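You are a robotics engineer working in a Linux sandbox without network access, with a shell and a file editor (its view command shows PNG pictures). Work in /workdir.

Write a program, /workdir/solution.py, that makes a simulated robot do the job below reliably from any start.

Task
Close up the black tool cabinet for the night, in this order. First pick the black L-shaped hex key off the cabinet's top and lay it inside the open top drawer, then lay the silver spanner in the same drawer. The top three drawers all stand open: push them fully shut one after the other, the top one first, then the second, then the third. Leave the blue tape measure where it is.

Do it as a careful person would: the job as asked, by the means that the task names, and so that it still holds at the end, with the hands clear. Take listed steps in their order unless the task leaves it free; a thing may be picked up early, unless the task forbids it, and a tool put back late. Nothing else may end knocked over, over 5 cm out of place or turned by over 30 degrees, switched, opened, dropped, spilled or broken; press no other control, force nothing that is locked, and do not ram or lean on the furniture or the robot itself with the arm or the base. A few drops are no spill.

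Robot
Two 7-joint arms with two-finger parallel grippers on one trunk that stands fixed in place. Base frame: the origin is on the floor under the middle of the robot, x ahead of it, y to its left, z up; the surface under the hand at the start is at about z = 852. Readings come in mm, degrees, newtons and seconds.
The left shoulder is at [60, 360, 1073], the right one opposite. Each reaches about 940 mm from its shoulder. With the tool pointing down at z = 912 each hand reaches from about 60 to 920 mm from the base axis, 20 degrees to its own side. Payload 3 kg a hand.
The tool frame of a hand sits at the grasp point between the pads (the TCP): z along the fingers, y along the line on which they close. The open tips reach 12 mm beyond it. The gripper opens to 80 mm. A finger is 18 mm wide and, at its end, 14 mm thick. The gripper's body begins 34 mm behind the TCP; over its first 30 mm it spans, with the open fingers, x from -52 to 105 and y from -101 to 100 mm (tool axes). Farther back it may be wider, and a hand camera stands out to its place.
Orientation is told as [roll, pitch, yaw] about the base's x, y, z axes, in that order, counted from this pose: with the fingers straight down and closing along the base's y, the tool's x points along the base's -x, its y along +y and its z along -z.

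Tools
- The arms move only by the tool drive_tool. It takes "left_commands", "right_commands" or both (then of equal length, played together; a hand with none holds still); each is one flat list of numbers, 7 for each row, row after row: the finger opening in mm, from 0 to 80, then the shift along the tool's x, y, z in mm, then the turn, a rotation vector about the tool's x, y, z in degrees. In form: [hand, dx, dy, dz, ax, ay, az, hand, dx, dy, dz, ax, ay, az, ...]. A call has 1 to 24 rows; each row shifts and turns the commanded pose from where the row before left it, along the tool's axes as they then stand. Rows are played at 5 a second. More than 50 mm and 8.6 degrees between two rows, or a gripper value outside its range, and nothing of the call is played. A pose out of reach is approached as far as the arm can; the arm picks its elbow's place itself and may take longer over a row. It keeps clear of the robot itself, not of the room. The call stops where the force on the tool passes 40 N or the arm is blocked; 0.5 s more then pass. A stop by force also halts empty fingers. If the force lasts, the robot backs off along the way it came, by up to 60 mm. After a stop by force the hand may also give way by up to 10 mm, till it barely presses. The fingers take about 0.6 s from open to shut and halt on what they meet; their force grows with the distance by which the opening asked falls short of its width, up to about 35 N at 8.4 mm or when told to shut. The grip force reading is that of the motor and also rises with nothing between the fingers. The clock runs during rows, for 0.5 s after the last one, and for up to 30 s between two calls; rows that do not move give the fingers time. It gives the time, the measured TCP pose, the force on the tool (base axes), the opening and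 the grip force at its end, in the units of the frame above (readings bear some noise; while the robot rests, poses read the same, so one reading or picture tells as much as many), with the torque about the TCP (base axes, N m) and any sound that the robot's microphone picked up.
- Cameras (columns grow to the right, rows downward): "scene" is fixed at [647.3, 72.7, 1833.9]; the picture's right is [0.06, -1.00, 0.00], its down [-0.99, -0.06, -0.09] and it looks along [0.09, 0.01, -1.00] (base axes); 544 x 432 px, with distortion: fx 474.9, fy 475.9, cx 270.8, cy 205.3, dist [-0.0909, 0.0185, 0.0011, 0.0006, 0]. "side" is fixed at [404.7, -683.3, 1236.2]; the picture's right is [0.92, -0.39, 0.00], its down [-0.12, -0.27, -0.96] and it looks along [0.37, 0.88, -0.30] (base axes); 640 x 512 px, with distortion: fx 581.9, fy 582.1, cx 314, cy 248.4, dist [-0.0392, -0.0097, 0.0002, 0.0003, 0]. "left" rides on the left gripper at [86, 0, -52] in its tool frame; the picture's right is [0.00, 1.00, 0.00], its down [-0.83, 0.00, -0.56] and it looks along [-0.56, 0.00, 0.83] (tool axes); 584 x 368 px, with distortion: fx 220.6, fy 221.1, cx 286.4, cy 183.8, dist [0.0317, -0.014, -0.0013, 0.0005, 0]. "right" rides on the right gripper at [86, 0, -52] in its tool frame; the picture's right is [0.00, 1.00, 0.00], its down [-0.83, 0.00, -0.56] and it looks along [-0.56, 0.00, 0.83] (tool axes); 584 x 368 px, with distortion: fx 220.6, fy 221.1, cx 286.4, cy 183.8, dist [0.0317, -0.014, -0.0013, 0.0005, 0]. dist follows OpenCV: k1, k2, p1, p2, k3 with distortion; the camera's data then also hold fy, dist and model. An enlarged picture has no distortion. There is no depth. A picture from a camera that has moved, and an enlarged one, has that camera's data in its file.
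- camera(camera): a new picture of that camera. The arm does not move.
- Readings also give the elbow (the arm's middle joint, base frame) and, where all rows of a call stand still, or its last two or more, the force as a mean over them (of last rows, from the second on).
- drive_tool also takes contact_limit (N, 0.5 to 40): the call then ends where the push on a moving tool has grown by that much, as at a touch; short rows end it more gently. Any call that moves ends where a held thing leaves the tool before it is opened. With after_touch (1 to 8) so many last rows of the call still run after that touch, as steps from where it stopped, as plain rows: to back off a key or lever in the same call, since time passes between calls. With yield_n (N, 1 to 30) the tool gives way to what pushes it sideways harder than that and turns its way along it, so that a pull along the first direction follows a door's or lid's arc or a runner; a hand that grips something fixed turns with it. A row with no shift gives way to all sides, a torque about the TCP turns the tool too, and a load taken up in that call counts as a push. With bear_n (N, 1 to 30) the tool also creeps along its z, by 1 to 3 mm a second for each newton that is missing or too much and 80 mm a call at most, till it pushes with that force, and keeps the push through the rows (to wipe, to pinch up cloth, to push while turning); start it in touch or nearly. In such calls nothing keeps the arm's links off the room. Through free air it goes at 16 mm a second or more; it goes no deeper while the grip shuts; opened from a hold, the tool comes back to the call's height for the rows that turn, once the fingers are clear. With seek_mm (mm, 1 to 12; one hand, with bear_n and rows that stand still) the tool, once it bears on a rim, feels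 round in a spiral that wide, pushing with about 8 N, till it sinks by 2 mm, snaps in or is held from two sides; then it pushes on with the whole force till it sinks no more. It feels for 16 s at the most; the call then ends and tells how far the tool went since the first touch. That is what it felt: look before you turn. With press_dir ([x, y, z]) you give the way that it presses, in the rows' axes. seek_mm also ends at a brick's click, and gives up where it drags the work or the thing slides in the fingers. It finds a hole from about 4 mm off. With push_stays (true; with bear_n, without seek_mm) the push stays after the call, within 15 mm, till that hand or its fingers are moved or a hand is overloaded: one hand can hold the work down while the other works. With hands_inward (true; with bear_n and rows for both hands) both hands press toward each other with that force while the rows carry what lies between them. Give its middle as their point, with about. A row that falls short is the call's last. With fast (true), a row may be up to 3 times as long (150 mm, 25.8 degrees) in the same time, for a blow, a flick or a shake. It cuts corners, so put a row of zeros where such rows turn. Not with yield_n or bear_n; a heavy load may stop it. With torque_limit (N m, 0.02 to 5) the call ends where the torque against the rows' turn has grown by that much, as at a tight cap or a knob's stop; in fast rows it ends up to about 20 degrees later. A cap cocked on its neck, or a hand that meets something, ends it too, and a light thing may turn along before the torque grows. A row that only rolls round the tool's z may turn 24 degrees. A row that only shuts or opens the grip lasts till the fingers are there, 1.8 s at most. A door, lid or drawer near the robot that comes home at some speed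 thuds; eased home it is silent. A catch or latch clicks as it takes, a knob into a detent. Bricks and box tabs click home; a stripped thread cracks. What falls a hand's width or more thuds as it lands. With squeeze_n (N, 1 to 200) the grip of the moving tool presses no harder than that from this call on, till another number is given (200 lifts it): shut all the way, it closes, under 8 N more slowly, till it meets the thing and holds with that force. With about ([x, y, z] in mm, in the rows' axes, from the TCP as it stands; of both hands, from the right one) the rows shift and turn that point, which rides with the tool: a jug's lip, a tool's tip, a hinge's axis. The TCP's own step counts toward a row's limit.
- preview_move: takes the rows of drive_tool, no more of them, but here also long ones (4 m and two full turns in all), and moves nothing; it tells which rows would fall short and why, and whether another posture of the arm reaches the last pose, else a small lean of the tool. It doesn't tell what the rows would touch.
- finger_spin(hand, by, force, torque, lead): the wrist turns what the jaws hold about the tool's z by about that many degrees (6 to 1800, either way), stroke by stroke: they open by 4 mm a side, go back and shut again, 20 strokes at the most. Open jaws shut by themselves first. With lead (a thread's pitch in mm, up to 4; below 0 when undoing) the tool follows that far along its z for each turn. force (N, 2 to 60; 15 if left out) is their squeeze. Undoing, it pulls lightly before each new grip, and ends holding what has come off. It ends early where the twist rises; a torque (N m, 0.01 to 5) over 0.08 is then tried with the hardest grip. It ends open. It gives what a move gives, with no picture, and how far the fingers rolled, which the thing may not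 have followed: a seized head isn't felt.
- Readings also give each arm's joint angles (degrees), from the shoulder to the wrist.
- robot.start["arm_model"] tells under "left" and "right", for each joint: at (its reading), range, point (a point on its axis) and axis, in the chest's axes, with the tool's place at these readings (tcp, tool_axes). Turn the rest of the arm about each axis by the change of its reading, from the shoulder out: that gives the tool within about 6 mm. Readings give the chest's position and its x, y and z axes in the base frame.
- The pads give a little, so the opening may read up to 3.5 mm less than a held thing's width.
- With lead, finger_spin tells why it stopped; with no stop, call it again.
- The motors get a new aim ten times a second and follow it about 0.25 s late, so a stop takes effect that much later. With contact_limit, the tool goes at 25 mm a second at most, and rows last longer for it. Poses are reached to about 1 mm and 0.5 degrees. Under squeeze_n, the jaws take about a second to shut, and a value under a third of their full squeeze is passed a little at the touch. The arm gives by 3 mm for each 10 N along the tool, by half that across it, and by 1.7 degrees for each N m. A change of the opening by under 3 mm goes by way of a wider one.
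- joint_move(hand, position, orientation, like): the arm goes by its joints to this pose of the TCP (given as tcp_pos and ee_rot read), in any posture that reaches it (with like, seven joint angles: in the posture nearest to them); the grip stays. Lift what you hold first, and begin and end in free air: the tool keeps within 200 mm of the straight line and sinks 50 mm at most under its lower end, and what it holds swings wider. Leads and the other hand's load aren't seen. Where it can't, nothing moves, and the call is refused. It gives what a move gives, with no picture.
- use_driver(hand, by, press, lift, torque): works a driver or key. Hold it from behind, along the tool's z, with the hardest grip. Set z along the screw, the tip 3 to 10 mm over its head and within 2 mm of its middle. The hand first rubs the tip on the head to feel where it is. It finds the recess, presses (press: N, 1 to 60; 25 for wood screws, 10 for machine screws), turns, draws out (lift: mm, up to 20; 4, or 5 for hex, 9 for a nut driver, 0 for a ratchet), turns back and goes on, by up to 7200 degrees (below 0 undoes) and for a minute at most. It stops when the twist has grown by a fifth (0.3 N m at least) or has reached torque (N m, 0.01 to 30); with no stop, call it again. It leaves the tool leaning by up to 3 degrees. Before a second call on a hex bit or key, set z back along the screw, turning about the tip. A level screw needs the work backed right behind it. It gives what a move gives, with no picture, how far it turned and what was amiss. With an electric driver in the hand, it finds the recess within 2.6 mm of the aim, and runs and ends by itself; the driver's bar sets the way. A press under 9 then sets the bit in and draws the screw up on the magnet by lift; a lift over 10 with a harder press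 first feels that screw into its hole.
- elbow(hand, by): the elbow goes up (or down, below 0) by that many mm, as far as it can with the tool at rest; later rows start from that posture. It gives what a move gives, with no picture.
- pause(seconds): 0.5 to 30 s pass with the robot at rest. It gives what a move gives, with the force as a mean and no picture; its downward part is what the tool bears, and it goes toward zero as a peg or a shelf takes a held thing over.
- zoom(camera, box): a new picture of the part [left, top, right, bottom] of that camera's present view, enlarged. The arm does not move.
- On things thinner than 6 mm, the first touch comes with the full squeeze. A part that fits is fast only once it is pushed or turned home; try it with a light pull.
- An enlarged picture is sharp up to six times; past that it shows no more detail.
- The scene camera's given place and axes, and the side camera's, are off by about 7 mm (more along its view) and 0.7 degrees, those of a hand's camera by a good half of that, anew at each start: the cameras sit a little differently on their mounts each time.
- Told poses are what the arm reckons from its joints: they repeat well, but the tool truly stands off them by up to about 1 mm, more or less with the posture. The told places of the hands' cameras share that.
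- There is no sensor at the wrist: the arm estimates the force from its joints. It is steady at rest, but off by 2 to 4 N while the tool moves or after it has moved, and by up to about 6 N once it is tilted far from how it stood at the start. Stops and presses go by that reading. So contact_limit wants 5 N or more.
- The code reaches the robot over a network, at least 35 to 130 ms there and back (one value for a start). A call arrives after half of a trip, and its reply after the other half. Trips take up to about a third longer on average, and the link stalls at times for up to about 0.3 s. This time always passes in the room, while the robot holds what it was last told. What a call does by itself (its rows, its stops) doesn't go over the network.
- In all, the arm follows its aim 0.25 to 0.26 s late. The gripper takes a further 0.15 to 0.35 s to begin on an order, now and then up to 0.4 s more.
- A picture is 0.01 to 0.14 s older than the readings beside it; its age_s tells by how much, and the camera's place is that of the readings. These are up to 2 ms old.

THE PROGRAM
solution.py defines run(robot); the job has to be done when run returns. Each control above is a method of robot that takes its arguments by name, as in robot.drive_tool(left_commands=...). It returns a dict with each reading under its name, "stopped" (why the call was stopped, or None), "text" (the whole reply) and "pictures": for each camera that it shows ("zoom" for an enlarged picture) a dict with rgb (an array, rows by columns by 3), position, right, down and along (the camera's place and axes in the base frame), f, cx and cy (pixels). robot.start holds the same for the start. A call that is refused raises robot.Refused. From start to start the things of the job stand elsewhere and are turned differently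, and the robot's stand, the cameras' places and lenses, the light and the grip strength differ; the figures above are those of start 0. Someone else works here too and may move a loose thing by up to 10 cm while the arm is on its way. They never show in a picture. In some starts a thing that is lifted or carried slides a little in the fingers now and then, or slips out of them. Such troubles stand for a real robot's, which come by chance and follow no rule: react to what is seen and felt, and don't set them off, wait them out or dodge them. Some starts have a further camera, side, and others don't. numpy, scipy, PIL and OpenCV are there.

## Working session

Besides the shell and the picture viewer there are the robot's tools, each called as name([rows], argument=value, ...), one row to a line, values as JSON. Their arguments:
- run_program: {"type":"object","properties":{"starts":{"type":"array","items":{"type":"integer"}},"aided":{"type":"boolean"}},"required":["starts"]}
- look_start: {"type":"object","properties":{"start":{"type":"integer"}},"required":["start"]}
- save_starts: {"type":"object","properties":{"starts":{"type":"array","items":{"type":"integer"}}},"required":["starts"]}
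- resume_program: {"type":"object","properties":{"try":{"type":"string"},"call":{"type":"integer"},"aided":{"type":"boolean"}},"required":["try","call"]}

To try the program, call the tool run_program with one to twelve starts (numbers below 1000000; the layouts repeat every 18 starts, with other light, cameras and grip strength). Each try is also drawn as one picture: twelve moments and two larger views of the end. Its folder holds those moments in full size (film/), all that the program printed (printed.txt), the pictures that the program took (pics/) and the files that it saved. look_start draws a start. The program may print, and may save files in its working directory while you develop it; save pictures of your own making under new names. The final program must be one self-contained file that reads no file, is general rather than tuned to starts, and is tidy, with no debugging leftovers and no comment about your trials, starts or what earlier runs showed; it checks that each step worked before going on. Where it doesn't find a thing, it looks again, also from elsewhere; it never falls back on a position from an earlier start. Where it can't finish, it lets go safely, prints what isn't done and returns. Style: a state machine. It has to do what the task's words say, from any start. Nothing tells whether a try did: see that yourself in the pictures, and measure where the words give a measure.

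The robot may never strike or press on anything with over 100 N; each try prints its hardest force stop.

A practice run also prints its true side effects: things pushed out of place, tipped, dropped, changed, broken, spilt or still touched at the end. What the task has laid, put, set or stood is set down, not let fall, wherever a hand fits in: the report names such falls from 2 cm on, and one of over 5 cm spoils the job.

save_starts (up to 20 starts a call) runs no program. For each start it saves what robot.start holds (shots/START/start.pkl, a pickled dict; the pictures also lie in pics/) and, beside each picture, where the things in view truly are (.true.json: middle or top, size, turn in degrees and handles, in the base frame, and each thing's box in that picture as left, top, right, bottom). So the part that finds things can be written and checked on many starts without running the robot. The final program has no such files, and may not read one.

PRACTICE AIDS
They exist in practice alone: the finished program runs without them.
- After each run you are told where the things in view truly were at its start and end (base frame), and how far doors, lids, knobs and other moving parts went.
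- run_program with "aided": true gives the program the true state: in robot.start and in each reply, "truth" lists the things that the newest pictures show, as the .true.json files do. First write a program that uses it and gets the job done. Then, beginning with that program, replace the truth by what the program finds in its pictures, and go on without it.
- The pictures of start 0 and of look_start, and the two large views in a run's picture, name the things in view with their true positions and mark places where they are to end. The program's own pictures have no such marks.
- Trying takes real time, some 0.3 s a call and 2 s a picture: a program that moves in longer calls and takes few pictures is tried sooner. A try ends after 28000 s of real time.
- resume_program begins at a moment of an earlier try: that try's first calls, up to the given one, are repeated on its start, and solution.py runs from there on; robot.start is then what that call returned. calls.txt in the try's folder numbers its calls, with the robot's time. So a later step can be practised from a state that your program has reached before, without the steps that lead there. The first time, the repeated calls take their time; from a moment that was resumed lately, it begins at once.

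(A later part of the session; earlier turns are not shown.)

run_program(starts=[58,59,60,61,62,63,64,65,66,67,68,69])

```text
start 58: the program ran to its end; ended at 287 s after 181 calls; force stops 0; side effects: none; picture: runs/020_start58/film.png
truly, at the start (base frame, mm): large hex key middle [770.0, 107.0, 965.0], turned 108.0 degrees; top tool cabinet drawer inside top [681.0, 0.0, 852.0], turned -90.0 degrees; spanner middle [876.0, -46.0, 964.0], turned -33.0 degrees; top tool cabinet drawer middle [591.0, 0.0, 872.0], slid to 220.0 (shut 0.0, open 375.0); second tool cabinet drawer middle [711.0, 0.0, 779.0], slid to 100.0 (shut 0.0, open 375.0); third tool cabinet drawer middle [711.0, 0.0, 685.0], slid to 100.0 (shut 0.0, open 375.0)
truly, at the end (base frame, mm): large hex key middle [832.0, -25.0, 857.0], turned 150.0 degrees; spanner middle [800.0, -124.0, 856.0], turned -23.0 degrees; top tool cabinet drawer middle [811.0, 0.0, 872.0], slid to 0.0 (shut 0.0, open 375.0); second tool cabinet drawer middle [811.0, 0.0, 779.0], slid to -0.0 (shut 0.0, open 375.0); third tool cabinet drawer middle [811.0, 0.0, 685.0], slid to -0.0 (shut 0.0, open 375.0)
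truly, parts that move: top tool cabinet drawer slides from 0 (shut) to 375 (open) mm: 220 at the start, -0 to 220 on the way, 0 at the end; second tool cabinet drawer slides from 0 (shut) to 375 (open) mm: 100 at the start, -0 to 100 on the way, -0 at the end; third tool cabinet drawer slides from 0 (shut) to 375 (open) mm: 100 at the start, -0 to 100 on the way, -0 at the end
The hex key and the spanner are laid in the top drawer, and the three drawers are shut.

start 59: the program ran to its end; ended at 218 s after 137 calls; force stops 0; side effects: none; picture: runs/020_start59/film.png
truly, at the start (base frame, mm): large hex key middle [687.0, -612.0, 965.0], turned 178.0 degrees; top tool cabinet drawer inside top [482.0, -482.0, 852.0], turned -135.0 degrees; spanner middle [400.0, -608.0, 964.0], turned -129.0 degrees; top tool cabinet drawer middle [418.0, -418.0, 872.0], slid to 220.0 (shut 0.0, open 375.0); second tool cabinet drawer middle [503.0, -503.0, 779.0], slid to 100.0 (shut 0.0, open 375.0); third tool cabinet drawer middle [503.0, -503.0, 685.0], slid to 100.0 (shut 0.0, open 375.0); tape measure middle [596.0, -720.0, 993.0], turned 135.0 degrees
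truly, at the end (base frame, mm): large hex key middle [680.0, -480.0, 857.0], turned 147.0 degrees; spanner middle [628.0, -500.0, 856.0], turned -62.0 degrees; top tool cabinet drawer middle [574.0, -574.0, 872.0], slid to -0.0 (shut 0.0, open 375.0); second tool cabinet drawer middle [574.0, -574.0, 779.0], slid to -0.0 (shut 0.0, open 375.0); third tool cabinet drawer middle [574.0, -574.0, 685.0], slid to -0.0 (shut 0.0, open 375.0); tape measure middle [596.0, -720.0, 993.0], turned 135.0 degrees
truly, parts that move: top tool cabinet drawer slides from 0 (shut) to 375 (open) mm: 220 at the start, -0 to 220 on the way, -0 at the end; second tool cabinet drawer slides from 0 (shut) to 375 (open) mm: 100 at the start, -0 to 100 on the way, -0 at the end; third tool cabinet drawer slides from 0 (shut) to 375 (open) mm: 100 at the start, -0 to 100 on the way, -0 at the end
The hex key and the spanner are laid in the top drawer, and the three drawers are shut.

start 60: the program ran to its end; ended at 228 s after 149 calls; force stops 0; side effects: none; picture: runs/020_start60/film.png
truly, at the start (base frame, mm): large hex key middle [629.0, 460.0, 965.0], turned -156.0 degrees; top tool cabinet drawer inside top [623.0, 340.0, 852.0], turned -45.0 degrees; spanner middle [801.0, 405.0, 964.0], turned 12.0 degrees; top tool cabinet drawer middle [559.0, 277.0, 872.0], slid to 220.0 (shut 0.0, open 375.0); second tool cabinet drawer middle [644.0, 361.0, 779.0], slid to 100.0 (shut 0.0, open 375.0); third tool cabinet drawer middle [644.0, 361.0, 685.0], slid to 100.0 (shut 0.0, open 375.0)
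truly, at the end (base frame, mm): large hex key middle [753.0, 395.0, 857.0], turned -147.0 degrees; spanner middle [825.0, 317.0, 856.0], turned 10.0 degrees; top tool cabinet drawer middle [715.0, 432.0, 872.0], slid to -0.0 (shut 0.0, open 375.0); second tool cabinet drawer middle [715.0, 432.0, 779.0], slid to -0.0 (shut 0.0, open 375.0); third tool cabinet drawer middle [715.0, 432.0, 685.0], slid to -0.0 (shut 0.0, open 375.0); tool clamp switch middle [407.0, -888.0, 1093.0], turned to 0.0 degrees (shut 0.0, open 100.0); press main switch middle [407.0, -888.0, 975.0], turned to 90.0 degrees (shut 0.0, open 90.0); back gauge switch middle [331.0, -963.0, 1093.0], turned to 0.0 degrees (shut 0.0, open 90.0)
truly, parts that move: top tool cabinet drawer slides from 0 (shut) to 375 (open) mm: 220 at the start, -0 to 220 on the way, -0 at the end; second tool cabinet drawer slides from 0 (shut) to 375 (open) mm: 100 at the start, -0 to 100 on the way, -0 at the end; third tool cabinet drawer slides from 0 (shut) to 375 (open) mm: 100 at the start, -0 to 100 on the way, -0 at the end; fourth tool cabinet drawer slides from 0 (shut) to 375 (open) mm: 0 at the start, 0 to 0 on the way, 0 at the end; fifth tool cabinet drawer slides from 0 (shut) to 375 (open) mm: 0 at the start, 0 to 0 on the way, 0 at the end; tool clamp switch turns from 0 (shut) to 100 (open) degrees: 0 at the start, 0 to 0 on the way, 0 at the end; press main switch turns from 0 (shut) to 90 (open) degrees: 90 at the start, 90 to 90 on the way, 90 at the end; back gauge switch turns from 0 (shut) to 90 (open) degrees: 0 at the start, 0 to 0 on the way, 0 at the end
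The hex key and the spanner are laid in the top drawer, and the three drawers are shut.

start 61: the program ran to its end; ended at 250 s after 167 calls; force stops 1, the hardest at 40 N; side effects: none; picture: runs/020_start61/film.png
truly, at the start (base frame, mm): large hex key middle [883.0, -315.0, 965.0], turned -140.0 degrees; top tool cabinet drawer inside top [623.0, -340.0, 852.0], turned -135.0 degrees; spanner middle [749.0, -409.0, 964.0], turned 130.0 degrees; top tool cabinet drawer middle [559.0, -277.0, 872.0], slid to 220.0 (shut 0.0, open 375.0); second tool cabinet drawer middle [644.0, -361.0, 779.0], slid to 100.0 (shut 0.0, open 375.0); third tool cabinet drawer middle [644.0, -361.0, 685.0], slid to 100.0 (shut 0.0, open 375.0)
truly, at the end (base frame, mm): large hex key middle [812.0, -281.0, 857.0], turned -62.0 degrees; spanner middle [672.0, -456.0, 856.0], turned 106.0 degrees; top tool cabinet drawer middle [715.0, -432.0, 872.0], slid to -0.0 (shut 0.0, open 375.0); second tool cabinet drawer middle [715.0, -432.0, 779.0], slid to -0.0 (shut 0.0, open 375.0); third tool cabinet drawer middle [715.0, -432.0, 685.0], slid to -0.0 (shut 0.0, open 375.0)
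truly, parts that move: top tool cabinet drawer slides from 0 (shut) to 375 (open) mm: 220 at the start, -0 to 220 on the way, -0 at the end; second tool cabinet drawer slides from 0 (shut) to 375 (open) mm: 100 at the start, -0 to 100 on the way, -0 at the end; third tool cabinet drawer slides from 0 (shut) to 375 (open) mm: 100 at the start, -0 to 100 on the way, -0 at the end; fourth tool cabinet drawer slides from 0 (shut) to 375 (open) mm: 0 at the start, 0 to 0 on the way, 0 at the end; fifth tool cabinet drawer slides from 0 (shut) to 375 (open) mm: 0 at the start, 0 to 0 on the way, 0 at the end
The hex key and the spanner are laid in the top drawer, and the three drawers are shut.

start 62: the program ran to its end; ended at 229 s after 144 calls; force stops 0; side effects: none; picture: runs/020_start62/film.png
truly, at the start (base frame, mm): large hex key middle [647.0, 460.0, 965.0], turned 19.0 degrees; top tool cabinet drawer inside top [694.0, 270.0, 852.0], turned -45.0 degrees; spanner middle [894.0, 247.0, 964.0], turned -73.0 degrees; top tool cabinet drawer middle [630.0, 206.0, 872.0], slid to 220.0 (shut 0.0, open 375.0); second tool cabinet drawer middle [715.0, 291.0, 779.0], slid to 100.0 (shut 0.0, open 375.0); third tool cabinet drawer middle [715.0, 291.0, 685.0], slid to 100.0 (shut 0.0, open 375.0)
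truly, at the end (base frame, mm): large hex key middle [734.0, 386.0, 857.0], turned 27.0 degrees; top tool cabinet drawer inside top [849.0, 425.0, 852.0], turned -45.0 degrees; spanner middle [830.0, 296.0, 856.0], turned -93.0 degrees; top tool cabinet drawer middle [786.0, 362.0, 872.0], slid to -0.0 (shut 0.0, open 375.0); second tool cabinet drawer middle [786.0, 362.0, 779.0], slid to -0.0 (shut 0.0, open 375.0); third tool cabinet drawer middle [786.0, 362.0, 685.0], slid to -0.0 (shut 0.0, open 375.0)
truly, parts that move: top tool cabinet drawer slides from 0 (shut) to 375 (open) mm: 220 at the start, -0 to 220 on the way, -0 at the end; second tool cabinet drawer slides from 0 (shut) to 375 (open) mm: 100 at the start, -0 to 100 on the way, -0 at the end; third tool cabinet drawer slides from 0 (shut) to 375 (open) mm: 100 at the start, -0 to 100 on the way, -0 at the end; fourth tool cabinet drawer slides from 0 (shut) to 375 (open) mm: 0 at the start, 0 to 0 on the way, 0 at the end; fifth tool cabinet drawer slides from 0 (shut) to 375 (open) mm: 0 at the start, 0 to 0 on the way, 0 at the end
The hex key and the spanner are laid in the top drawer, and the three drawers are shut.

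start 63: the program ran to its end; ended at 308 s after 203 calls; force stops 0; side effects: none; picture: runs/020_start63/film.png
truly, at the start (base frame, mm): large hex key middle [916.0, 203.0, 965.0], turned -93.0 degrees; top tool cabinet drawer inside top [681.0, 0.0, 852.0], turned -90.0 degrees; spanner middle [894.0, -199.0, 964.0], turned -55.0 degrees; top tool cabinet drawer middle [591.0, 0.0, 872.0], slid to 220.0 (shut 0.0, open 375.0); second tool cabinet drawer middle [711.0, 0.0, 779.0], slid to 100.0 (shut 0.0, open 375.0); third tool cabinet drawer middle [711.0, 0.0, 685.0], slid to 100.0 (shut 0.0, open 375.0)
truly, at the end (base frame, mm): large hex key middle [760.0, -46.0, 857.0], turned -102.0 degrees; spanner middle [812.0, -199.0, 856.0], turned -41.0 degrees; top tool cabinet drawer middle [811.0, 0.0, 872.0], slid to -0.0 (shut 0.0, open 375.0); second tool cabinet drawer middle [811.0, 0.0, 779.0], slid to -0.0 (shut 0.0, open 375.0); third tool cabinet drawer middle [811.0, 0.0, 685.0], slid to -0.0 (shut 0.0, open 375.0)
truly, parts that move: top tool cabinet drawer slides from 0 (shut) to 375 (open) mm: 220 at the start, -0 to 220.1 on the way, -0 at the end; second tool cabinet drawer slides from 0 (shut) to 375 (open) mm: 100 at the start, -0 to 100 on the way, -0 at the end; third tool cabinet drawer slides from 0 (shut) to 375 (open) mm: 100 at the start, -0 to 100 on the way, -0 at the end; fourth tool cabinet drawer slides from 0 (shut) to 375 (open) mm: 0 at the start, 0 to 0 on the way, 0 at the end; fifth tool cabinet drawer slides from 0 (shut) to 375 (open) mm: 0 at the start, 0 to 0 on the way, 0 at the end
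The hex key and the spanner are laid in the top drawer, and the three drawers are shut.

start 64: the program ran to its end; ended at 899 s after 621 calls; force stops 0; side effects: spanner was dropped, not set down; picture: runs/020_start64/film.png
truly, at the start (base frame, mm): large hex key middle [855.0, 196.0, 965.0], turned -167.0 degrees; top tool cabinet drawer inside top [731.0, -50.0, 852.0], turned -90.0 degrees; spanner middle [900.0, -57.0, 964.0], turned -57.0 degrees; top tool cabinet drawer middle [641.0, -50.0, 872.0], slid to 220.0 (shut 0.0, open 375.0); second tool cabinet drawer middle [761.0, -50.0, 779.0], slid to 100.0 (shut 0.0, open 375.0); third tool cabinet drawer middle [761.0, -50.0, 685.0], slid to 100.0 (shut 0.0, open 375.0); tape measure middle [980.0, 147.0, 993.0], turned 180.0 degrees
truly, at the end (base frame, mm): large hex key middle [513.0, 95.0, 857.0], turned 162.0 degrees; top tool cabinet drawer inside top [592.0, -50.0, 852.0], turned -90.0 degrees; spanner middle [466.0, -210.0, 864.0], turned 64.0 degrees; top tool cabinet drawer middle [502.0, -50.0, 872.0], slid to 358.9 (shut 0.0, open 375.0); second tool cabinet drawer middle [761.0, -50.0, 779.0], slid to 100.0 (shut 0.0, open 375.0); third tool cabinet drawer middle [761.0, -50.0, 685.0], slid to 100.0 (shut 0.0, open 375.0)
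truly, parts that move: top tool cabinet drawer slides from 0 (shut) to 375 (open) mm: 220 at the start, 220 to 358.9 on the way, 358.9 at the end; second tool cabinet drawer slides from 0 (shut) to 375 (open) mm: 100 at the start, 100 to 100 on the way, 100 at the end; third tool cabinet drawer slides from 0 (shut) to 375 (open) mm: 100 at the start, 100 to 100 on the way, 100 at the end; fourth tool cabinet drawer slides from 0 (shut) to 375 (open) mm: 0 at the start, 0 to 0 on the way, 0 at the end
Not done: the spanner isn't laid in the drawer; the top drawer isn't shut; the second drawer isn't shut; the third drawer isn't shut.

start 65: the program ran to its end; ended at 236 s after 148 calls; force stops 0; side effects: none; picture: runs/020_start65/film.png
truly, at the start (base frame, mm): large hex key middle [799.0, 174.0, 965.0], turned 118.0 degrees; top tool cabinet drawer inside top [681.0, 0.0, 852.0], turned -90.0 degrees; spanner middle [816.0, 16.0, 964.0], turned -94.0 degrees; top tool cabinet drawer middle [591.0, 0.0, 872.0], slid to 220.0 (shut 0.0, open 375.0); second tool cabinet drawer middle [711.0, 0.0, 779.0], slid to 100.0 (shut 0.0, open 375.0)
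truly, at the end (base frame, mm): large hex key middle [827.0, 141.0, 857.0], turned 161.0 degrees; spanner middle [806.0, 2.0, 856.0], turned -41.0 degrees; top tool cabinet drawer middle [811.0, 0.0, 872.0], slid to -0.0 (shut 0.0, open 375.0); second tool cabinet drawer middle [811.0, 0.0, 779.0], slid to -0.0 (shut 0.0, open 375.0); third tool cabinet drawer middle [811.0, 0.0, 685.0], slid to -0.0 (shut 0.0, open 375.0)
truly, parts that move: top tool cabinet drawer slides from 0 (shut) to 375 (open) mm: 220 at the start, -0 to 220 on the way, -0 at the end; second tool cabinet drawer slides from 0 (shut) to 375 (open) mm: 100 at the start, -0 to 100 on the way, -0 at the end; third tool cabinet drawer slides from 0 (shut) to 375 (open) mm: 100 at the start, -0 to 100 on the way, -0 at the end
The hex key and the spanner are laid in the top drawer, and the three drawers are shut.

start 66: the program ran to its end; ended at 696 s after 469 calls; force stops 0; side effects: none; picture: runs/020_start66/film.png
truly, at the start (base frame, mm): large hex key middle [801.0, 18.0, 965.0], turned 43.0 degrees; top tool cabinet drawer inside top [681.0, -100.0, 852.0], turned -90.0 degrees; spanner middle [824.0, -287.0, 964.0], turned 78.0 degrees; top tool cabinet drawer middle [591.0, -100.0, 872.0], slid to 220.0 (shut 0.0, open 375.0); second tool cabinet drawer middle [711.0, -100.0, 779.0], slid to 100.0 (shut 0.0, open 375.0); tape measure middle [930.0, -197.0, 993.0], turned 180.0 degrees
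truly, at the end (base frame, mm): large hex key middle [691.0, 26.0, 975.0], turned 88.0 degrees; top tool cabinet drawer inside top [681.0, -100.0, 852.0], turned -90.0 degrees; spanner middle [824.0, -287.0, 964.0], turned 78.0 degrees; top tool cabinet drawer middle [591.0, -100.0, 872.0], slid to 220.0 (shut 0.0, open 375.0); second tool cabinet drawer middle [711.0, -100.0, 779.0], slid to 100.0 (shut 0.0, open 375.0); third tool cabinet drawer middle [711.0, -100.0, 685.0], slid to 100.0 (shut 0.0, open 375.0)
truly, parts that move: top tool cabinet drawer slides from 0 (shut) to 375 (open) mm: 220 at the start, 220 to 220 on the way, 220 at the end; second tool cabinet drawer slides from 0 (shut) to 375 (open) mm: 100 at the start, 100 to 100 on the way, 100 at the end; third tool cabinet drawer slides from 0 (shut) to 375 (open) mm: 100 at the start, 100 to 100 on the way, 100 at the end
Not done: the hex key isn't laid in the drawer; the spanner isn't laid in the drawer; the top drawer isn't shut; the second drawer isn't shut; the third drawer isn't shut.

start 67: the program ran to its end; ended at 260 s after 160 calls; force stops 0; side effects: none; picture: runs/020_start67/film.png
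truly, at the start (base frame, mm): large hex key middle [953.0, 199.0, 965.0], turned 18.0 degrees; top tool cabinet drawer inside top [681.0, 50.0, 852.0], turned -90.0 degrees; spanner middle [789.0, -111.0, 964.0], turned -168.0 degrees; top tool cabinet drawer middle [591.0, 50.0, 872.0], slid to 220.0 (shut 0.0, open 375.0); second tool cabinet drawer middle [711.0, 50.0, 779.0], slid to 100.0 (shut 0.0, open 375.0)
truly, at the end (base frame, mm): large hex key middle [778.0, 108.0, 857.0], turned 18.0 degrees; spanner middle [803.0, -115.0, 856.0], turned -137.0 degrees; top tool cabinet drawer middle [811.0, 50.0, 872.0], slid to -0.0 (shut 0.0, open 375.0); second tool cabinet drawer middle [811.0, 50.0, 779.0], slid to -0.0 (shut 0.0, open 375.0); third tool cabinet drawer middle [811.0, 50.0, 685.0], slid to -0.0 (shut 0.0, open 375.0)
truly, parts that move: top tool cabinet drawer slides from 0 (shut) to 375 (open) mm: 220 at the start, -0 to 220 on the way, -0 at the end; second tool cabinet drawer slides from 0 (shut) to 375 (open) mm: 100 at the start, -0 to 100 on the way, -0 at the end; third tool cabinet drawer slides from 0 (shut) to 375 (open) mm: 100 at the start, -0 to 100 on the way, -0 at the end
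The hex key and the spanner are laid in the top drawer, and the three drawers are shut.

start 68: the program ran to its end; ended at 239 s after 156 calls; force stops 0; side effects: none; picture: runs/020_start68/film.png
truly, at the start (base frame, mm): large hex key middle [845.0, 263.0, 965.0], turned 40.0 degrees; top tool cabinet drawer inside top [681.0, 0.0, 852.0], turned -90.0 degrees; spanner middle [889.0, -81.0, 964.0], turned 9.0 degrees; top tool cabinet drawer middle [591.0, 0.0, 872.0], slid to 220.0 (shut 0.0, open 375.0); second tool cabinet drawer middle [711.0, 0.0, 779.0], slid to 100.0 (shut 0.0, open 375.0); third tool cabinet drawer middle [711.0, 0.0, 685.0], slid to 100.0 (shut 0.0, open 375.0); tape measure middle [930.0, 150.0, 993.0], turned 180.0 degrees
truly, at the end (base frame, mm): large hex key middle [826.0, 178.0, 857.0], turned 18.0 degrees; spanner middle [802.0, -40.0, 856.0], turned 1.0 degrees; top tool cabinet drawer middle [811.0, 0.0, 872.0], slid to -0.0 (shut 0.0, open 375.0); second tool cabinet drawer middle [811.0, 0.0, 779.0], slid to -0.0 (shut 0.0, open 375.0); third tool cabinet drawer middle [811.0, 0.0, 685.0], slid to -0.0 (shut 0.0, open 375.0)
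truly, parts that move: top tool cabinet drawer slides from 0 (shut) to 375 (open) mm: 220 at the start, -0 to 220 on the way, -0 at the end; second tool cabinet drawer slides from 0 (shut) to 375 (open) mm: 100 at the start, -0 to 100 on the way, -0 at the end; third tool cabinet drawer slides from 0 (shut) to 375 (open) mm: 100 at the start, -0 to 100 on the way, -0 at the end
The hex key and the spanner are laid in the top drawer, and the three drawers are shut.

start 69: the program ran to its end; ended at 222 s after 138 calls; force stops 0; side effects: none; picture: runs/020_start69/film.png
truly, at the start (base frame, mm): large hex key middle [792.0, 3.0, 965.0], turned 45.0 degrees; top tool cabinet drawer inside top [731.0, -150.0, 852.0], turned -90.0 degrees; spanner middle [807.0, -385.0, 964.0], turned -96.0 degrees; top tool cabinet drawer middle [641.0, -150.0, 872.0], slid to 220.0 (shut 0.0, open 375.0); second tool cabinet drawer middle [761.0, -150.0, 779.0], slid to 100.0 (shut 0.0, open 375.0); third tool cabinet drawer middle [761.0, -150.0, 685.0], slid to 100.0 (shut 0.0, open 375.0)
truly, at the end (base frame, mm): large hex key middle [877.0, -6.0, 857.0], turned 30.0 degrees; spanner middle [850.0, -353.0, 856.0], turned -137.0 degrees; top tool cabinet drawer middle [861.0, -150.0, 872.0], slid to -0.0 (shut 0.0, open 375.0); second tool cabinet drawer middle [861.0, -150.0, 779.0], slid to -0.0 (shut 0.0, open 375.0); third tool cabinet drawer middle [861.0, -150.0, 685.0], slid to -0.0 (shut 0.0, open 375.0)
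truly, parts that move: top tool cabinet drawer slides from 0 (shut) to 375 (open) mm: 220 at the start, -0 to 220 on the way, -0 at the end; second tool cabinet drawer slides from 0 (shut) to 375 (open) mm: 100 at the start, -0 to 100 on the way, -0 at the end; third tool cabinet drawer slides from 0 (shut) to 375 (open) mm: 100 at the start, -0 to 100 on the way, -0 at the end; fourth tool cabinet drawer slides from 0 (shut) to 375 (open) mm: 0 at the start, 0 to 0 on the way, 0 at the end; fifth tool cabinet drawer slides from 0 (shut) to 375 (open) mm: 0 at the start, 0 to 0 on the way, 0 at the end
The hex key and the spanner are laid in the top drawer, and the three drawers are shut.
```

View /workdir/runs/020_start64/film.png

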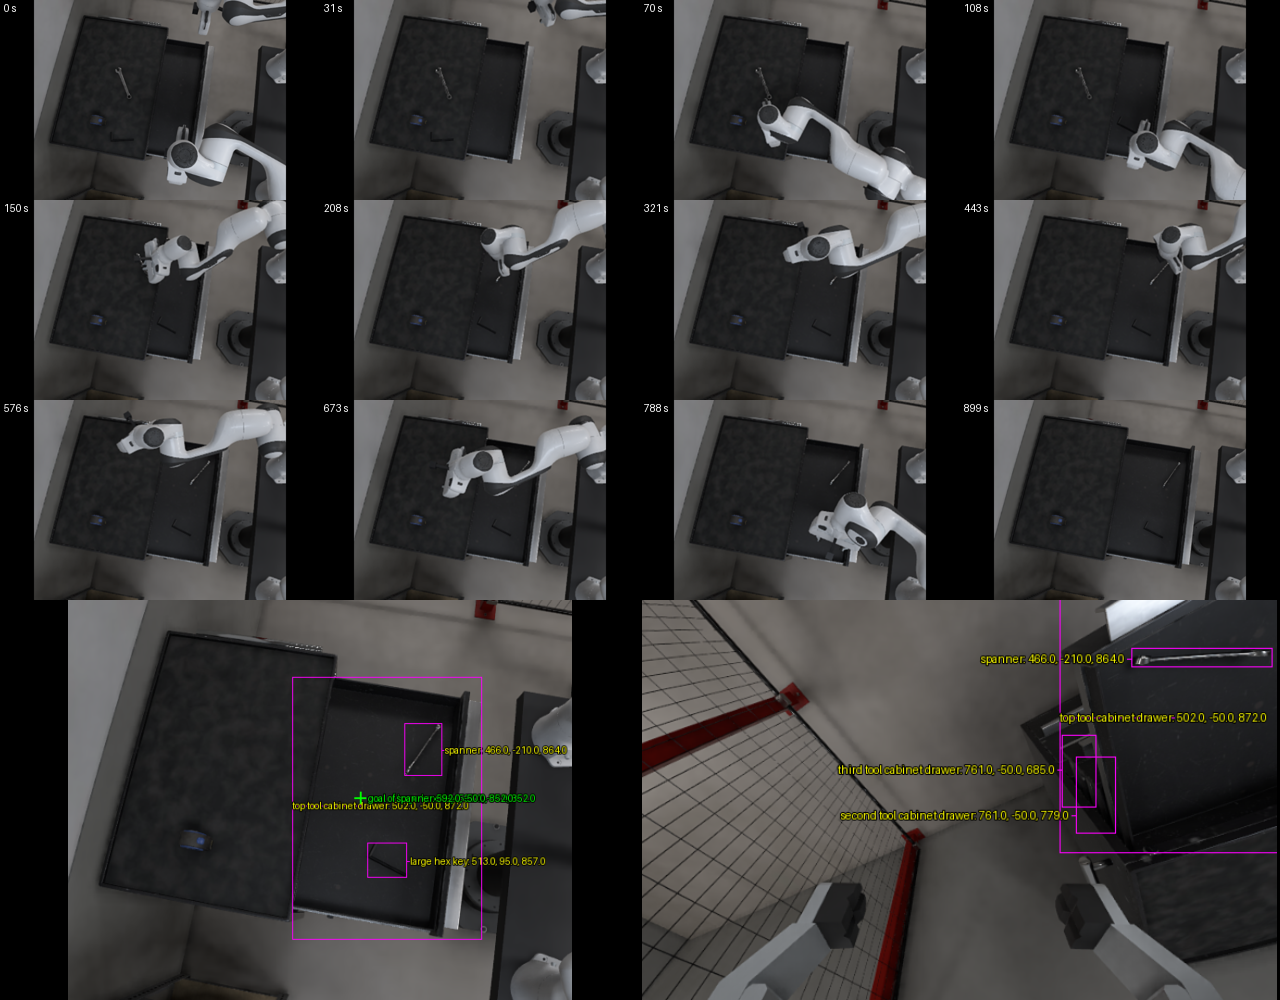

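View /workdir/runs/020_start66/film.png

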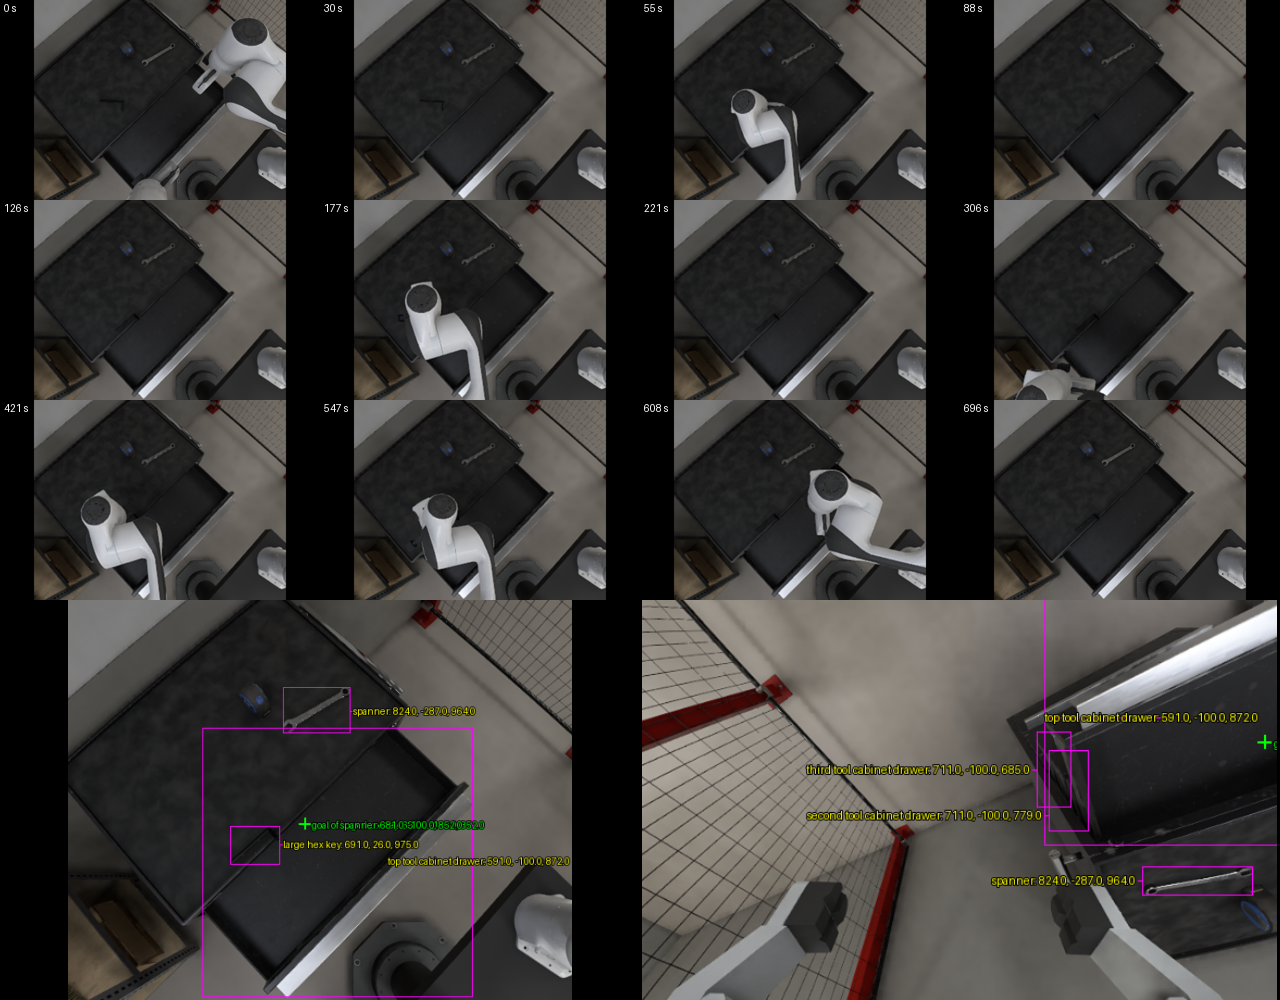

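```bash
cd /workdir/runs; ls 020_start64 020_start64/pics | head -120; head -30 020_start64/calls.txt | cut -c1-260; cat /workdir/dev/harness.py
```

```text
020_start64:
calls.txt
film
film.png
pics
printed.txt
solution.py

020_start64/pics:
000_left.json
000_left.png
000_right.json
000_right.png
000_scene.json
000_scene.png
000_side.json
000_side.png
012_scene.json
012_scene.png
020_right.json
020_right.png
023_right.json
023_right.png
032_zoom.json
032_zoom.png
041_left.json
041_left.png
047_left.json
047_left.png
052_left.json
052_left.png
056_left.json
056_left.png
062_left.json
062_left.png
086_left.json
086_left.png
105_right.json
105_right.png
122_right.json
122_right.png
135_right.json
135_right.png
141_right.json
141_right.png
156_right.json
156_right.png
160_right.json
160_right.png
172_right.json
172_right.png
175_right.json
175_right.png
182_zoom.json
182_zoom.png
183_zoom.json
183_zoom.png
210_zoom.json
210_zoom.png
211_zoom.json
211_zoom.png
221_left.json
221_left.png
228_left.json
228_left.png
247_right.json
247_right.png
251_right.json
251_right.png
256_right.json
256_right.png
262_right.json
262_right.png
269_zoom.json
269_zoom.png
270_zoom.json
270_zoom.png
278_right.json
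278_right.png
294_left.json
294_left.png
312_right.json
312_right.png
316_right.json
316_right.png
322_right.json
322_right.png
327_right.json
327_right.png
334_zoom.json
334_zoom.png
335_zoom.json
335_zoom.png
343_right.json
343_right.png
359_left.json
359_left.png
376_right.json
376_right.png
381_right.json
381_right.png
386_right.json
386_right.png
391_right.json
391_right.png
398_zoom.json
398_zoom.png
399_zoom.json
399_zoom.png
407_right.json
407_right.png
423_left.json
423_left.png
440_right.json
440_right.png
445_right.json
445_right.png
450_right.json
450_right.png
456_right.json
1 2.5 s joint_move
2 3.7 s joint_move
3 4.8 s joint_move
4 6.8 s joint_move
5 7.9 s pause
6 9.2 s joint_move
7 10.5 s joint_move
8 11.7 s joint_move
9 12.8 s pause
10 12.9 s camera
11 15.0 s joint_move
12 16.4 s joint_move
13 17.8 s joint_move
14 20.0 s joint_move
15 21.4 s joint_move
16 22.5 s pause
17 22.6 s camera
18 23.8 s joint_move
19 24.9 s pause
20 25.0 s camera
21 27.4 s joint_move
22 29.6 s joint_move
23 30.9 s joint_move
24 32.2 s joint_move
25 33.4 s joint_move
26 34.5 s pause
27 34.6 s zoom
28 38.8 s joint_move
29 40.2 s joint_move
30 42.2 s joint_move


# ======== development harness
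import pickle, time, traceback, builtins
_LOG=[]
def print(*a):
    t=' '.join(map(str,a)); _LOG.append(t)
    if not t.startswith(('  ','==')): builtins.print(t)
def _truth_world(T):
    t=T['top tool cabinet drawer']; yaw=T['top tool cabinet drawer inside']['yaw']+90; a=turn((1.,0),yaw)
    o=(np.array(t['handles'][0][:2])+a*t['now']+np.array(t['centre'][:2])+a*(t['now']-163)+np.array(T['top tool cabinet drawer inside']['top'][:2])+a*(t['now']-253))/3
    return Cabinet(o+31*a,yaw,[220.,100.,100.])
_NAMES={KEY:('large hex key',(50,18)),SPANNER:('spanner',(0,0)),TAPE:('tape measure',(0,0))}
def _force(rig,h): return turn(rig.now[h+"_wrist_force"],-rig.cabinet.yaw)
def _f(v,n=1): return '['+' '.join(f'{x:.{n}f}' for x in v)+']'
class _Log:
    def __init__(s,robot):
        s.r=robot; s.start=robot.start; s.Refused=robot.Refused; s.T={}; s.pics=[]; s.tag=''; s.now=dict(robot.start); s.up(robot.start); s.n=0; s.job=None
        s.cab=_truth_world(s.T) if s.T else None
    def up(s,r):
        for t in r.get('truth',[]): s.T[t['name']]=t
    def __getattr__(s,name):
        def f(**k):
            s.n+=1
            try: r=getattr(s.r,name)(**k)
            except s.Refused as e: print(f'  #{s.n} REFUSED {name} {e}'); raise
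            s.up(r); s.now.update({a:b for a,b in r.items() if a not in('pictures','truth')})
            for c,p in r.get('pictures',{}).items():
                j=s.job
                s.pics.append(dict(tag=s.tag,cam=k.get('camera'),pic=p,now={a:b for a,b in s.now.items() if a not in('pictures','truth','arm_model')},T=dict(s.T),seen=[t['name'] for t in r.get('truth',[])],
                    state=j.eyes.survey.state.copy(),out=list(j.rig.cabinet.out),things={t.shape.name:(t.at,t.yaw,t.z,t.mirror) for t in j.eyes.things.values()}))
                print(f'  #{s.n} pic{len(s.pics)-1} {name} {k.get("camera")}')
            if name in('drive_tool','joint_move'):
                h=k.get('hand') or ('left' if 'left_commands' in k else 'right'); j=s.job; j.rig.now.update(r)
                extra=[l for l in r['text'].split('\n') if not l.startswith(('left','right','t:','chest','stop'))]
                print(f"  #{s.n} t{r['t']:.0f} {h[0]} {'J' if name=='joint_move' else len(k[h+'_commands'])//7} p{_f(j.rig.pose(h))} F{_f(_force(j.rig,h),0)} g{r[h+'_finger_gap']} q{_f(r[h+'_joint angles'],0)}",
                      ('dq'+_f(np.array(r[h+'_joint angles'])-k['like'],0)) if 'like' in k else '',(r['stopped'] or '').split(';')[0].replace('the force on the tool changed by as much as was asked','CONTACT').replace('(the readings are from after the stop)',''),extra or '')
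            if name=='preview_move' and 'every row' not in r['text']: print('  preview',r['text'])
            return r
        return f
def _terr(L,job,t):
    if t is None: return 'None'
    s=f'{t.shape.name} s{t.score:.1f} {_f(t.at,0)} {t.yaw:.0f} z{t.z:.0f}'
    n,off=_NAMES[t.shape]
    if n in L.T:
        r=L.T[n]; c=job.rig.cabinet; y=r['yaw']-c.yaw; r=Thing(t.shape,c.from_base(r['centre'])[:2]-turn(off,y),y)
        s+=f' err{_f(turn(t.middle-r.middle,-r.yaw))} {wrap(t.yaw-r.yaw):.1f}'
    return s
def run(robot):
    L=_Log(robot); job=L.job=Job(L)
    for st in State:
        if st is State.END: continue
        def wrapped(m=getattr(job,st.name.lower()),st=st):
            L.tag=st.name; print(f'== {st.name} t{L.now["t"]:.0f} call{L.n}'); return m()
        setattr(job,st.name.lower(),wrapped)
    m=job.eyes.measure
    def measure(*a,**k):
        m(*a,**k); c=job.rig.cabinet; S=job.eyes.survey
        print('  CAB',_f([*L.cab.from_base([*c.at,0])[:2],c.yaw-L.cab.yaw,c.out[0]-220]) if L.cab else _f([*c.at,c.yaw,c.out[0]]),'doubt',_f(S.doubt[:4]),[len(x[1]) for x in S.marks[-2:]],_f(S.mount(a[0].camera)))
    job.eyes.measure=measure
    sc=search_cabinet
    def _sc(v): r=sc(v); print(f'  SEARCH {r[0]:.1f}'); return r
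    globals().update(search_cabinet=_sc)
    for stc in STENCILS.values():
        def find(*a,f=stc.find): r=f(*a); print('  FIND',_terr(L,job,r)); return r
        def has_left(*a,f=stc.has_left): r=f(*a); print('  HAS_LEFT',r,_terr(L,job,a[2])); return r
        stc.find=find; stc.has_left=has_left
    ft,mo=find_tape,measure_opening
    def _ft(*a): r=ft(*a); print('  FIND',_terr(L,job,r)); return r
    def _mo(*a): r=mo(*a); print('  OPENING',a[2],r); return r
    globals().update(find_tape=_ft,measure_opening=_mo)
    ch=job.choose
    def choose(like=None):
        t0=time.time(); g=ch(like)
        print('  PLAN',g and f"{'pick' if g.width else 'SLIDE'} {g.hand} {_f(g.pose,0)} sw{g.swivel} open{g.opening} cost{g.cost:.0f} -> {_f(g.way[-1],0)} n{len(g.way)} {time.time()-t0:.1f}s"); return g
    job.choose=choose
    pp=Planner.pushes
    def pushes(*a):
        r=pp(*a); print('  PUSH',r and f'{r[0].hand} {r[0].pitches} cost{r[0].cost:.0f} sw{r[0].swivel}',r and _f(r[0].pose(0.))); return r
    Planner.pushes=pushes
    td=job.rig.touch_down
    def touch_down(h,p): r=td(h,p); print(f'  TOUCH {r:.1f} F{_f(_force(job.rig,h))}'); return r
    job.rig.touch_down=touch_down
    rng=np.random.default_rng(int(sum(robot.start['left_tcp_pos'])*10)+_SEED); done=set()
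    if 'rim' in _INJECT:
        gl=job.glide
        def glide(hand,way,swivel):
            if L.tag=='CARRY' and job.touch.thing.shape not in done and job.touch.thing.z==TOP_Z:
                t=job.touch; done.add(t.thing.shape); a=rng.uniform(*_RANGE)
                for p in between([job.rig.pose(hand),*way],3.,3.):
                    th=t.thing.moved(t.pose[:2],p[:2]-t.pose[:2],p[3]-t.pose[3])
                    if th.middle[0]<a: break
                gl(hand,[p],swivel); job.rig.rest(); print(f'  DROP at {_f(th.middle)} yaw {wrap(th.yaw):.0f}'); job.rig.grip(hand,t.width+14); job.rig.rest(); job.rig.grip(hand,0.); job.rig.rest(); return 'slipped'
            return gl(hand,way,swivel)
        job.glide=glide
    if 'locate' in _INJECT:
        def _sc2(v):
            r=_sc(v)
            return (0.,r[1]) if v.camera=='scene' or (v.camera=='left' and skip) else r
        skip=rng.random()<.4; globals().update(search_cabinet=_sc2)
    if 'far' in _INJECT:
        slid=set(); sl=job.slide; ch2=job.choose
        def slide(): slid.add(job.to_lay[0]); return sl()
        def choose2(like=None):
            if job.to_lay[0] in slid: return ch2(like)
            th=job.eyes.things[job.to_lay[0]]; P=job.planner(without=th.shape); fb=P.fit_body
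            P.fit_body=lambda t: (t.width or (t.pose[4]==48 and np.linalg.norm(t.pose[:2]-th.middle)>(55 if th.shape is SPANNER else 28))) and fb(t)
            hv=P.havens; P.havens=lambda t: [h for h in hv(t.moved(t.middle,np.array([-40.,0]),0.)) if np.linalg.norm(h[1].middle-t.middle)>30]
            g=(like and P.slides(th,like)) or P.slides(th)
            if not g: slid.add(job.to_lay[0]); return ch2(like)
            g=g[0]; print('  PLAN forced',g.hand,_f(g.pose,0),'->',_f(g.way[0],0),_f(th.middle,0),f'{th.yaw:.0f}'); return g
        job.slide=slide; job.choose=choose2
    if 'putback' in _INJECT:
        gl2=job.glide
        def glide2(hand,way,swivel):
            if L.tag=='CARRY' and job.touch.thing.shape not in done:
                done.add(job.touch.thing.shape); ps=between([job.rig.pose(hand),*way],10.,5.); gl2(hand,[ps[int(rng.uniform(.1,.99)*len(ps))]],swivel)
                if job.touch.thing.shape is SPANNER: raise ValueError('injected')
                return 'blocked'
            return gl2(hand,way,swivel)
        job.glide=glide2
    if 'noshut' in _INJECT:
        def shut(): print('== STOP'); job.park(HANDS); job.eyes.close_up(-220.,DEPTH,TOP_Z); return State.END
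        job.shut=shut
    try: job.run()
    except Exception: print(traceback.format_exc())
    finally:
        open('log.txt','w').write('\n'.join(_LOG)); builtins.print(' '.join(l.split()[1][:4] for l in _LOG if l.startswith('==')))
        pickle.dump(dict(start={a:b for a,b in robot.start.items() if a!='pictures'},pics=L.pics),open('pics.pkl','wb'))
```

```bash
cd /workdir/runs; sed -n 28,80p 020_start66/calls.txt | cut -c1-200; echo; sed -n 84,150p 020_start64/calls.txt | cut -c1-200; ls 020_start66/pics | grep png | tr '\n' ' '; cat /workdir/dev/tslip.py; cat /workdir/dev/mont.py
```

```text
28 39.2 s joint_move
29 40.7 s joint_move
30 42.4 s joint_move
31 43.5 s pause
32 43.7 s camera
33 44.6 s preview_move
34 47.0 s drive_tool
35 49.6 s drive_tool
36 50.7 s pause
37 50.9 s camera
38 52.3 s drive_tool
39 55.4 s drive_tool
40 56.5 s pause
41 58.3 s drive_tool
42 59.4 s pause
43 60.9 s drive_tool
44 62.6 s joint_move
45 64.7 s joint_move
46 66.3 s drive_tool
47 68.7 s drive_tool
48 70.8 s drive_tool
49 71.9 s pause
50 72.0 s camera
51 74.5 s joint_move
52 75.7 s joint_move
53 77.7 s joint_move
54 79.0 s joint_move
55 80.2 s joint_move
56 81.5 s joint_move
57 82.6 s pause
58 82.7 s zoom
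59 83.9 s zoom
60 86.6 s joint_move
61 87.9 s joint_move
62 89.1 s joint_move
63 90.4 s joint_move
64 91.8 s joint_move
65 93.2 s joint_move
66 94.7 s joint_move
67 95.9 s pause
68 96.0 s camera
69 99.8 s joint_move
70 101.2 s joint_move
71 102.7 s joint_move
72 103.8 s pause
73 104.0 s camera
74 105.2 s preview_move
75 107.0 s drive_tool
76 109.5 s drive_tool
77 110.6 s pause
78 110.9 s camera
79 112.9 s drive_tool
80 114.9 s drive_tool

84 128.4 s pause
85 128.5 s camera
86 130.9 s preview_move
87 133.1 s drive_tool
88 135.5 s drive_tool
89 136.6 s pause
90 138.2 s drive_tool
91 141.8 s drive_tool
92 142.9 s pause
93 143.7 s drive_tool
94 149.3 s drive_tool
95 150.4 s pause
96 152.8 s drive_tool
97 154.8 s drive_tool
98 156.0 s pause
99 156.1 s camera
100 159.4 s joint_move
101 160.9 s joint_move
102 162.2 s joint_move
103 163.6 s joint_move
104 165.1 s joint_move
105 166.6 s joint_move
106 168.2 s joint_move
107 169.8 s joint_move
108 171.2 s joint_move
109 172.4 s pause
110 172.5 s camera
111 173.1 s preview_move
112 174.7 s drive_tool
113 177.1 s drive_tool
114 178.2 s pause
115 178.3 s camera
116 180.0 s drive_tool
117 182.9 s drive_tool
118 184.0 s pause
119 185.6 s drive_tool
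120 186.7 s pause
121 188.1 s drive_tool
122 190.0 s joint_move
123 191.4 s joint_move
124 193.0 s drive_tool
125 195.4 s drive_tool
126 197.4 s drive_tool
127 198.5 s pause
128 198.6 s camera
129 203.5 s joint_move
130 205.1 s joint_move
131 206.2 s pause
132 206.3 s camera
133 208.3 s preview_move
134 210.1 s drive_tool
135 212.5 s drive_tool
136 213.6 s pause
137 215.2 s drive_tool
138 216.3 s pause
139 218.9 s drive_tool
140 220.9 s drive_tool
141 222.0 s pause
142 222.1 s camera
143 226.6 s joint_move
144 227.7 s pause
145 227.8 s camera
146 230.0 s joint_move
147 231.5 s joint_move
148 232.9 s joint_move
149 234.8 s joint_move
150 235.9 s pause
000_left.png 000_right.png 000_scene.png 000_side.png 012_scene.png 020_right.png 029_zoom.png 039_left.png 045_left.png 062_left.png 071_zoom.png 073_zoom.png 084_left.png 090_left.png 096_left.png 101_left.png 111_zoom.png 112_zoom.png 123_left.png 129_left.png 138_zoom.png 139_zoom.png 149_left.png 155_left.png 161_left.png 178_right.png 196_left.png 213_right.png 219_right.png 230_right.png 246_left.png 255_zoom.png 256_zoom.png 266_left.png 283_right.png 289_right.png 293_right.png 308_right.png 324_left.png 329_left.png 334_left.png 349_left.png 365_right.png 380_left.png 395_left.png 399_left.png 413_left.png 420_left.png 427_zoom.png 428_zoom.png 438_left.png 454_right.png 470_left.png 475_left.png 481_left.png 485_left.png 492_zoom.png 493_zoom.png 502_left.png 512_left.png 520_zoom.png 521_zoom.png import glob,os,re
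from collections import Counter
tot=Counter()
for d in sorted(glob.glob('/workdir/runs/*')):
    if not os.path.exists(d+'/log.txt'): continue
    L=open(d+'/log.txt').read().split('\n'); out=[]; thing='K'; plan=None; i=0
    while i<len(L):
        l=L[i]
        if 'PLAN pick' in l: plan=l
        if l.startswith('== CARRY'):
            j=i+1
            while not L[j].startswith('=='): j+=1
            seg=L[i+1:j]; m=re.search(r'pick (\w+) \[(.*?)\]',plan); p=m.group(2).split()
            g=[float(re.search(r' g([\d.]+) ',x).group(1)) for x in seg if re.search(r' g([\d.]+) ',x)]
            k=next((n for n,x in enumerate(seg) if 'DROP' in x),len(seg)); g0=[float(re.search(r' g([\d.]+) ',x).group(1)) for x in seg[:k] if re.search(r' g([\d.]+) ',x)]
            pre=[x for x in L[i-3:i] if ' g' in x][-1]; gp=re.search(r' g([\d.]+) ',pre).group(1)
            th='K' if float(gp)<9.5 else 'S'
            real=any(x<3 for x in g0); where=next((n for n,x in enumerate(g0) if x<3),None)
            res='ok' if L[j].startswith('== LAY') else f'SLIP@{where}' if real else 'inj' if k<len(seg) else L[j].split()[1]
            out.append(f'{th}{m.group(1)[0]}p{p[4]}g{gp}:{res}'); tot[th,res[:4]]+=1
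        i+=1
    if any('SLIP' in o or 'RECO' in o for o in out): print(os.path.basename(d),*out)
print(tot)
import pickle,sys,numpy as np,cv2
cam=sys.argv[1]; out=sys.argv[2]; g=float(sys.argv[3]); ims=[]
for s in map(int,sys.argv[4:]):
    d=pickle.load(open(f'shots/{s}/start.pkl','rb'))
    if cam not in d['pictures']: continue
    im=d['pictures'][cam]['rgb'][:,:,::-1]
    im=(255*(im/255.)**g).astype(np.uint8).copy()
    cv2.putText(im,str(s),(5,25),0,0.8,(0,255,255),2)
    ims.append(im)
while len(ims)%3: ims.append(ims[0]*0)
cv2.imwrite(out,np.vstack([np.hstack(ims[i:i+3]) for i in range(0,len(ims),3)]))
```

```bash
cd /workdir/runs; for d in 020_*; do echo $d $(ls $d/pics | grep png | sed 's/.png//' | sed 's/^[0-9]*_//' | tr '\n' ' ' | cut -c1-220); done; for d in 0*/log.txt; do n=$(grep -c '^== RECOVER' $d); i=$(grep -c 'DROP at' $d); if [ $n -gt $i ]; then echo $d $n $i; fi; done
```

```text
020_start58 left right scene side scene right zoom left left left left left left right right right right right scene scene scene
020_start59 left right scene side scene right zoom right right right right right right scene scene scene
020_start60 left right scene side scene left zoom left left left left left left left left left scene scene scene
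020_start61 left right scene side scene right zoom right right right right right right right right right scene scene scene
020_start62 left right scene side scene left zoom left left left left left left left left scene scene scene
020_start63 left right scene side scene right zoom left left left left left left left right right right right right scene scene scene
020_start64 left right scene side scene right right zoom left left left left left left right right right right right right right right zoom zoom zoom zoom left left right right right right zoom zoom right left right right right righ
020_start65 left right scene side scene right zoom left left left left left left left left scene scene scene
020_start66 left right scene side scene right zoom left left left zoom zoom left left left left zoom zoom left left zoom zoom left left left right left right right right left zoom zoom left right right right right left left left lef
020_start67 left right scene side scene left zoom left left left left left right right right scene scene scene
020_start68 left right scene side scene left zoom left left left left left left right right right scene scene scene
020_start69 left right scene side scene right zoom right right right right right right scene scene scene
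007_start3/log.txt 1 0
008_start10/log.txt 1 0
009_start17/log.txt 2 0
011_start8/log.txt 1 0
012_start19/log.txt 1 0
012_start25/log.txt 11 0
012_start26/log.txt 1 0
012_start28/log.txt 1 0
015_start33/log.txt 1 0
015_start41/log.txt 1 0
015_start48/log.txt 1 0
016_start57/log.txt 2 0
017_start13/log.txt 3 2
017_start6/log.txt 4 2
018_start8/log.txt 3 2
019_start4/log.txt 5 2
```

```bash
cd /workdir/dev; python3 tslip.py; cat > mp.py <<'E'
import sys,cv2,numpy as np,glob
d,out,g=sys.argv[1],sys.argv[2],float(sys.argv[3]); ims=[]
for n in sys.argv[4:]:
    f=glob.glob(f'/workdir/runs/{d}/pics/{int(n):03d}_*.png')[0]; im=cv2.imread(f); im=(255*(im/255.)**g).astype(np.uint8)
    c=np.zeros((432,600,3),np.uint8); s=min(600/im.shape[1],432/im.shape[0],1.); im=cv2.resize(im,None,fx=s,fy=s); c[:im.shape[0],:im.shape[1]]=im; cv2.putText(c,n,(5,25),0,0.8,(0,255,255),2); ims.append(c)
while len(ims)%3: ims.append(ims[0]*0)
cv2.imwrite(out,np.vstack([np.hstack(ims[i:i+3]) for i in range(0,len(ims),3)]))
E
python3 mp.py 020_start66 m1.png 0.55 29 39 62 71 73 84 90 149 155; python3 mp.py 020_start64 m2.png 0.6 141 156 160 172 183 247 270 312 335
```

```text
009_start17 Krp0g7.8:ok Krp0g7.8:ok Srp0g13.2:SLIP@1 Srp0g13.7:ok
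011_start8 Klp0g8.2:SLIP@1 Klp0g8.2:ok Slp-5g12.6:GIVE_UP
012_start19 Klp-10g7.8:ok Srp-10g12.5:SLIP@0 Srp-10g12.5:ok
012_start25 Krp-15g7.7:SLIP@0 Krp-15g7.8:SLIP@0 Krp-15g7.7:SLIP@0 Krp-15g7.7:SLIP@0 Krp-15g7.7:SLIP@0 Krp-15g7.8:SLIP@0 Krp-15g7.8:SLIP@0 Krp-15g7.8:SLIP@0 Krp-15g7.8:SLIP@0 Krp-15g7.7:SLIP@0 Krp-15g7.8:SLIP@0 Krp-20g7.7:ok Srp0g12.5:ok
012_start28 Klp-10g8.0:SLIP@0 Klp-10g8.0:ok Srp-5g12.6:ok
015_start33 Krp-10g8.2:ok Srp0g12.5:RECOVER Srp0g12.5:ok
015_start41 Krp0g7.9:SLIP@0 Krp0g7.9:ok Srp20g13.5:ok
015_start48 Klp-5g7.9:ok Srp0g12.8:SLIP@0 Srp0g12.6:ok
016_start57 Klp-10g7.8:ok Srp20g13.2:SLIP@0 Srp25g13.2:SLIP@1
017_start13 Klp0g8.1:SLIP@0 Klp0g8.1:inj Klp0g8.1:ok Srp-5g12.6:inj Slp0g12.9:ok
017_start6 Klp0g7.9:inj Klp5g7.9:SLIP@1 Klp-5g7.9:SLIP@0 Krp-20g7.9:ok Slp0g12.6:inj Slp0g12.6:ok
018_start17 Krp0g8.1:inj Krp0g8.1:ok Srp30g12.0:SLIP@1 Srp-5g11.8:ok
018_start8 Klp0g8.2:inj Klp10g8.2:ok Slp-5g12.9:SLIP@0 Slp-5g12.9:inj Slp-5g13.3:ok
019_start4 Klp0g8.2:SLIP@0 Klp-5g8.0:SLIP@1 Klp0g8.0:SLIP@1 Krp10g8.0:SLIP@0 Krp10g8.0:ok Srp5g12.5:inj Slp5g13.2:ok
Counter({('K', 'ok'): 78, ('S', 'ok'): 64, ('K', 'inj'): 25, ('S', 'inj'): 24, ('K', 'SLIP'): 21, ('S', 'SLIP'): 7, ('S', 'GIVE'): 5, ('K', 'PUT_'): 4, ('S', 'RECO'): 1})
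```

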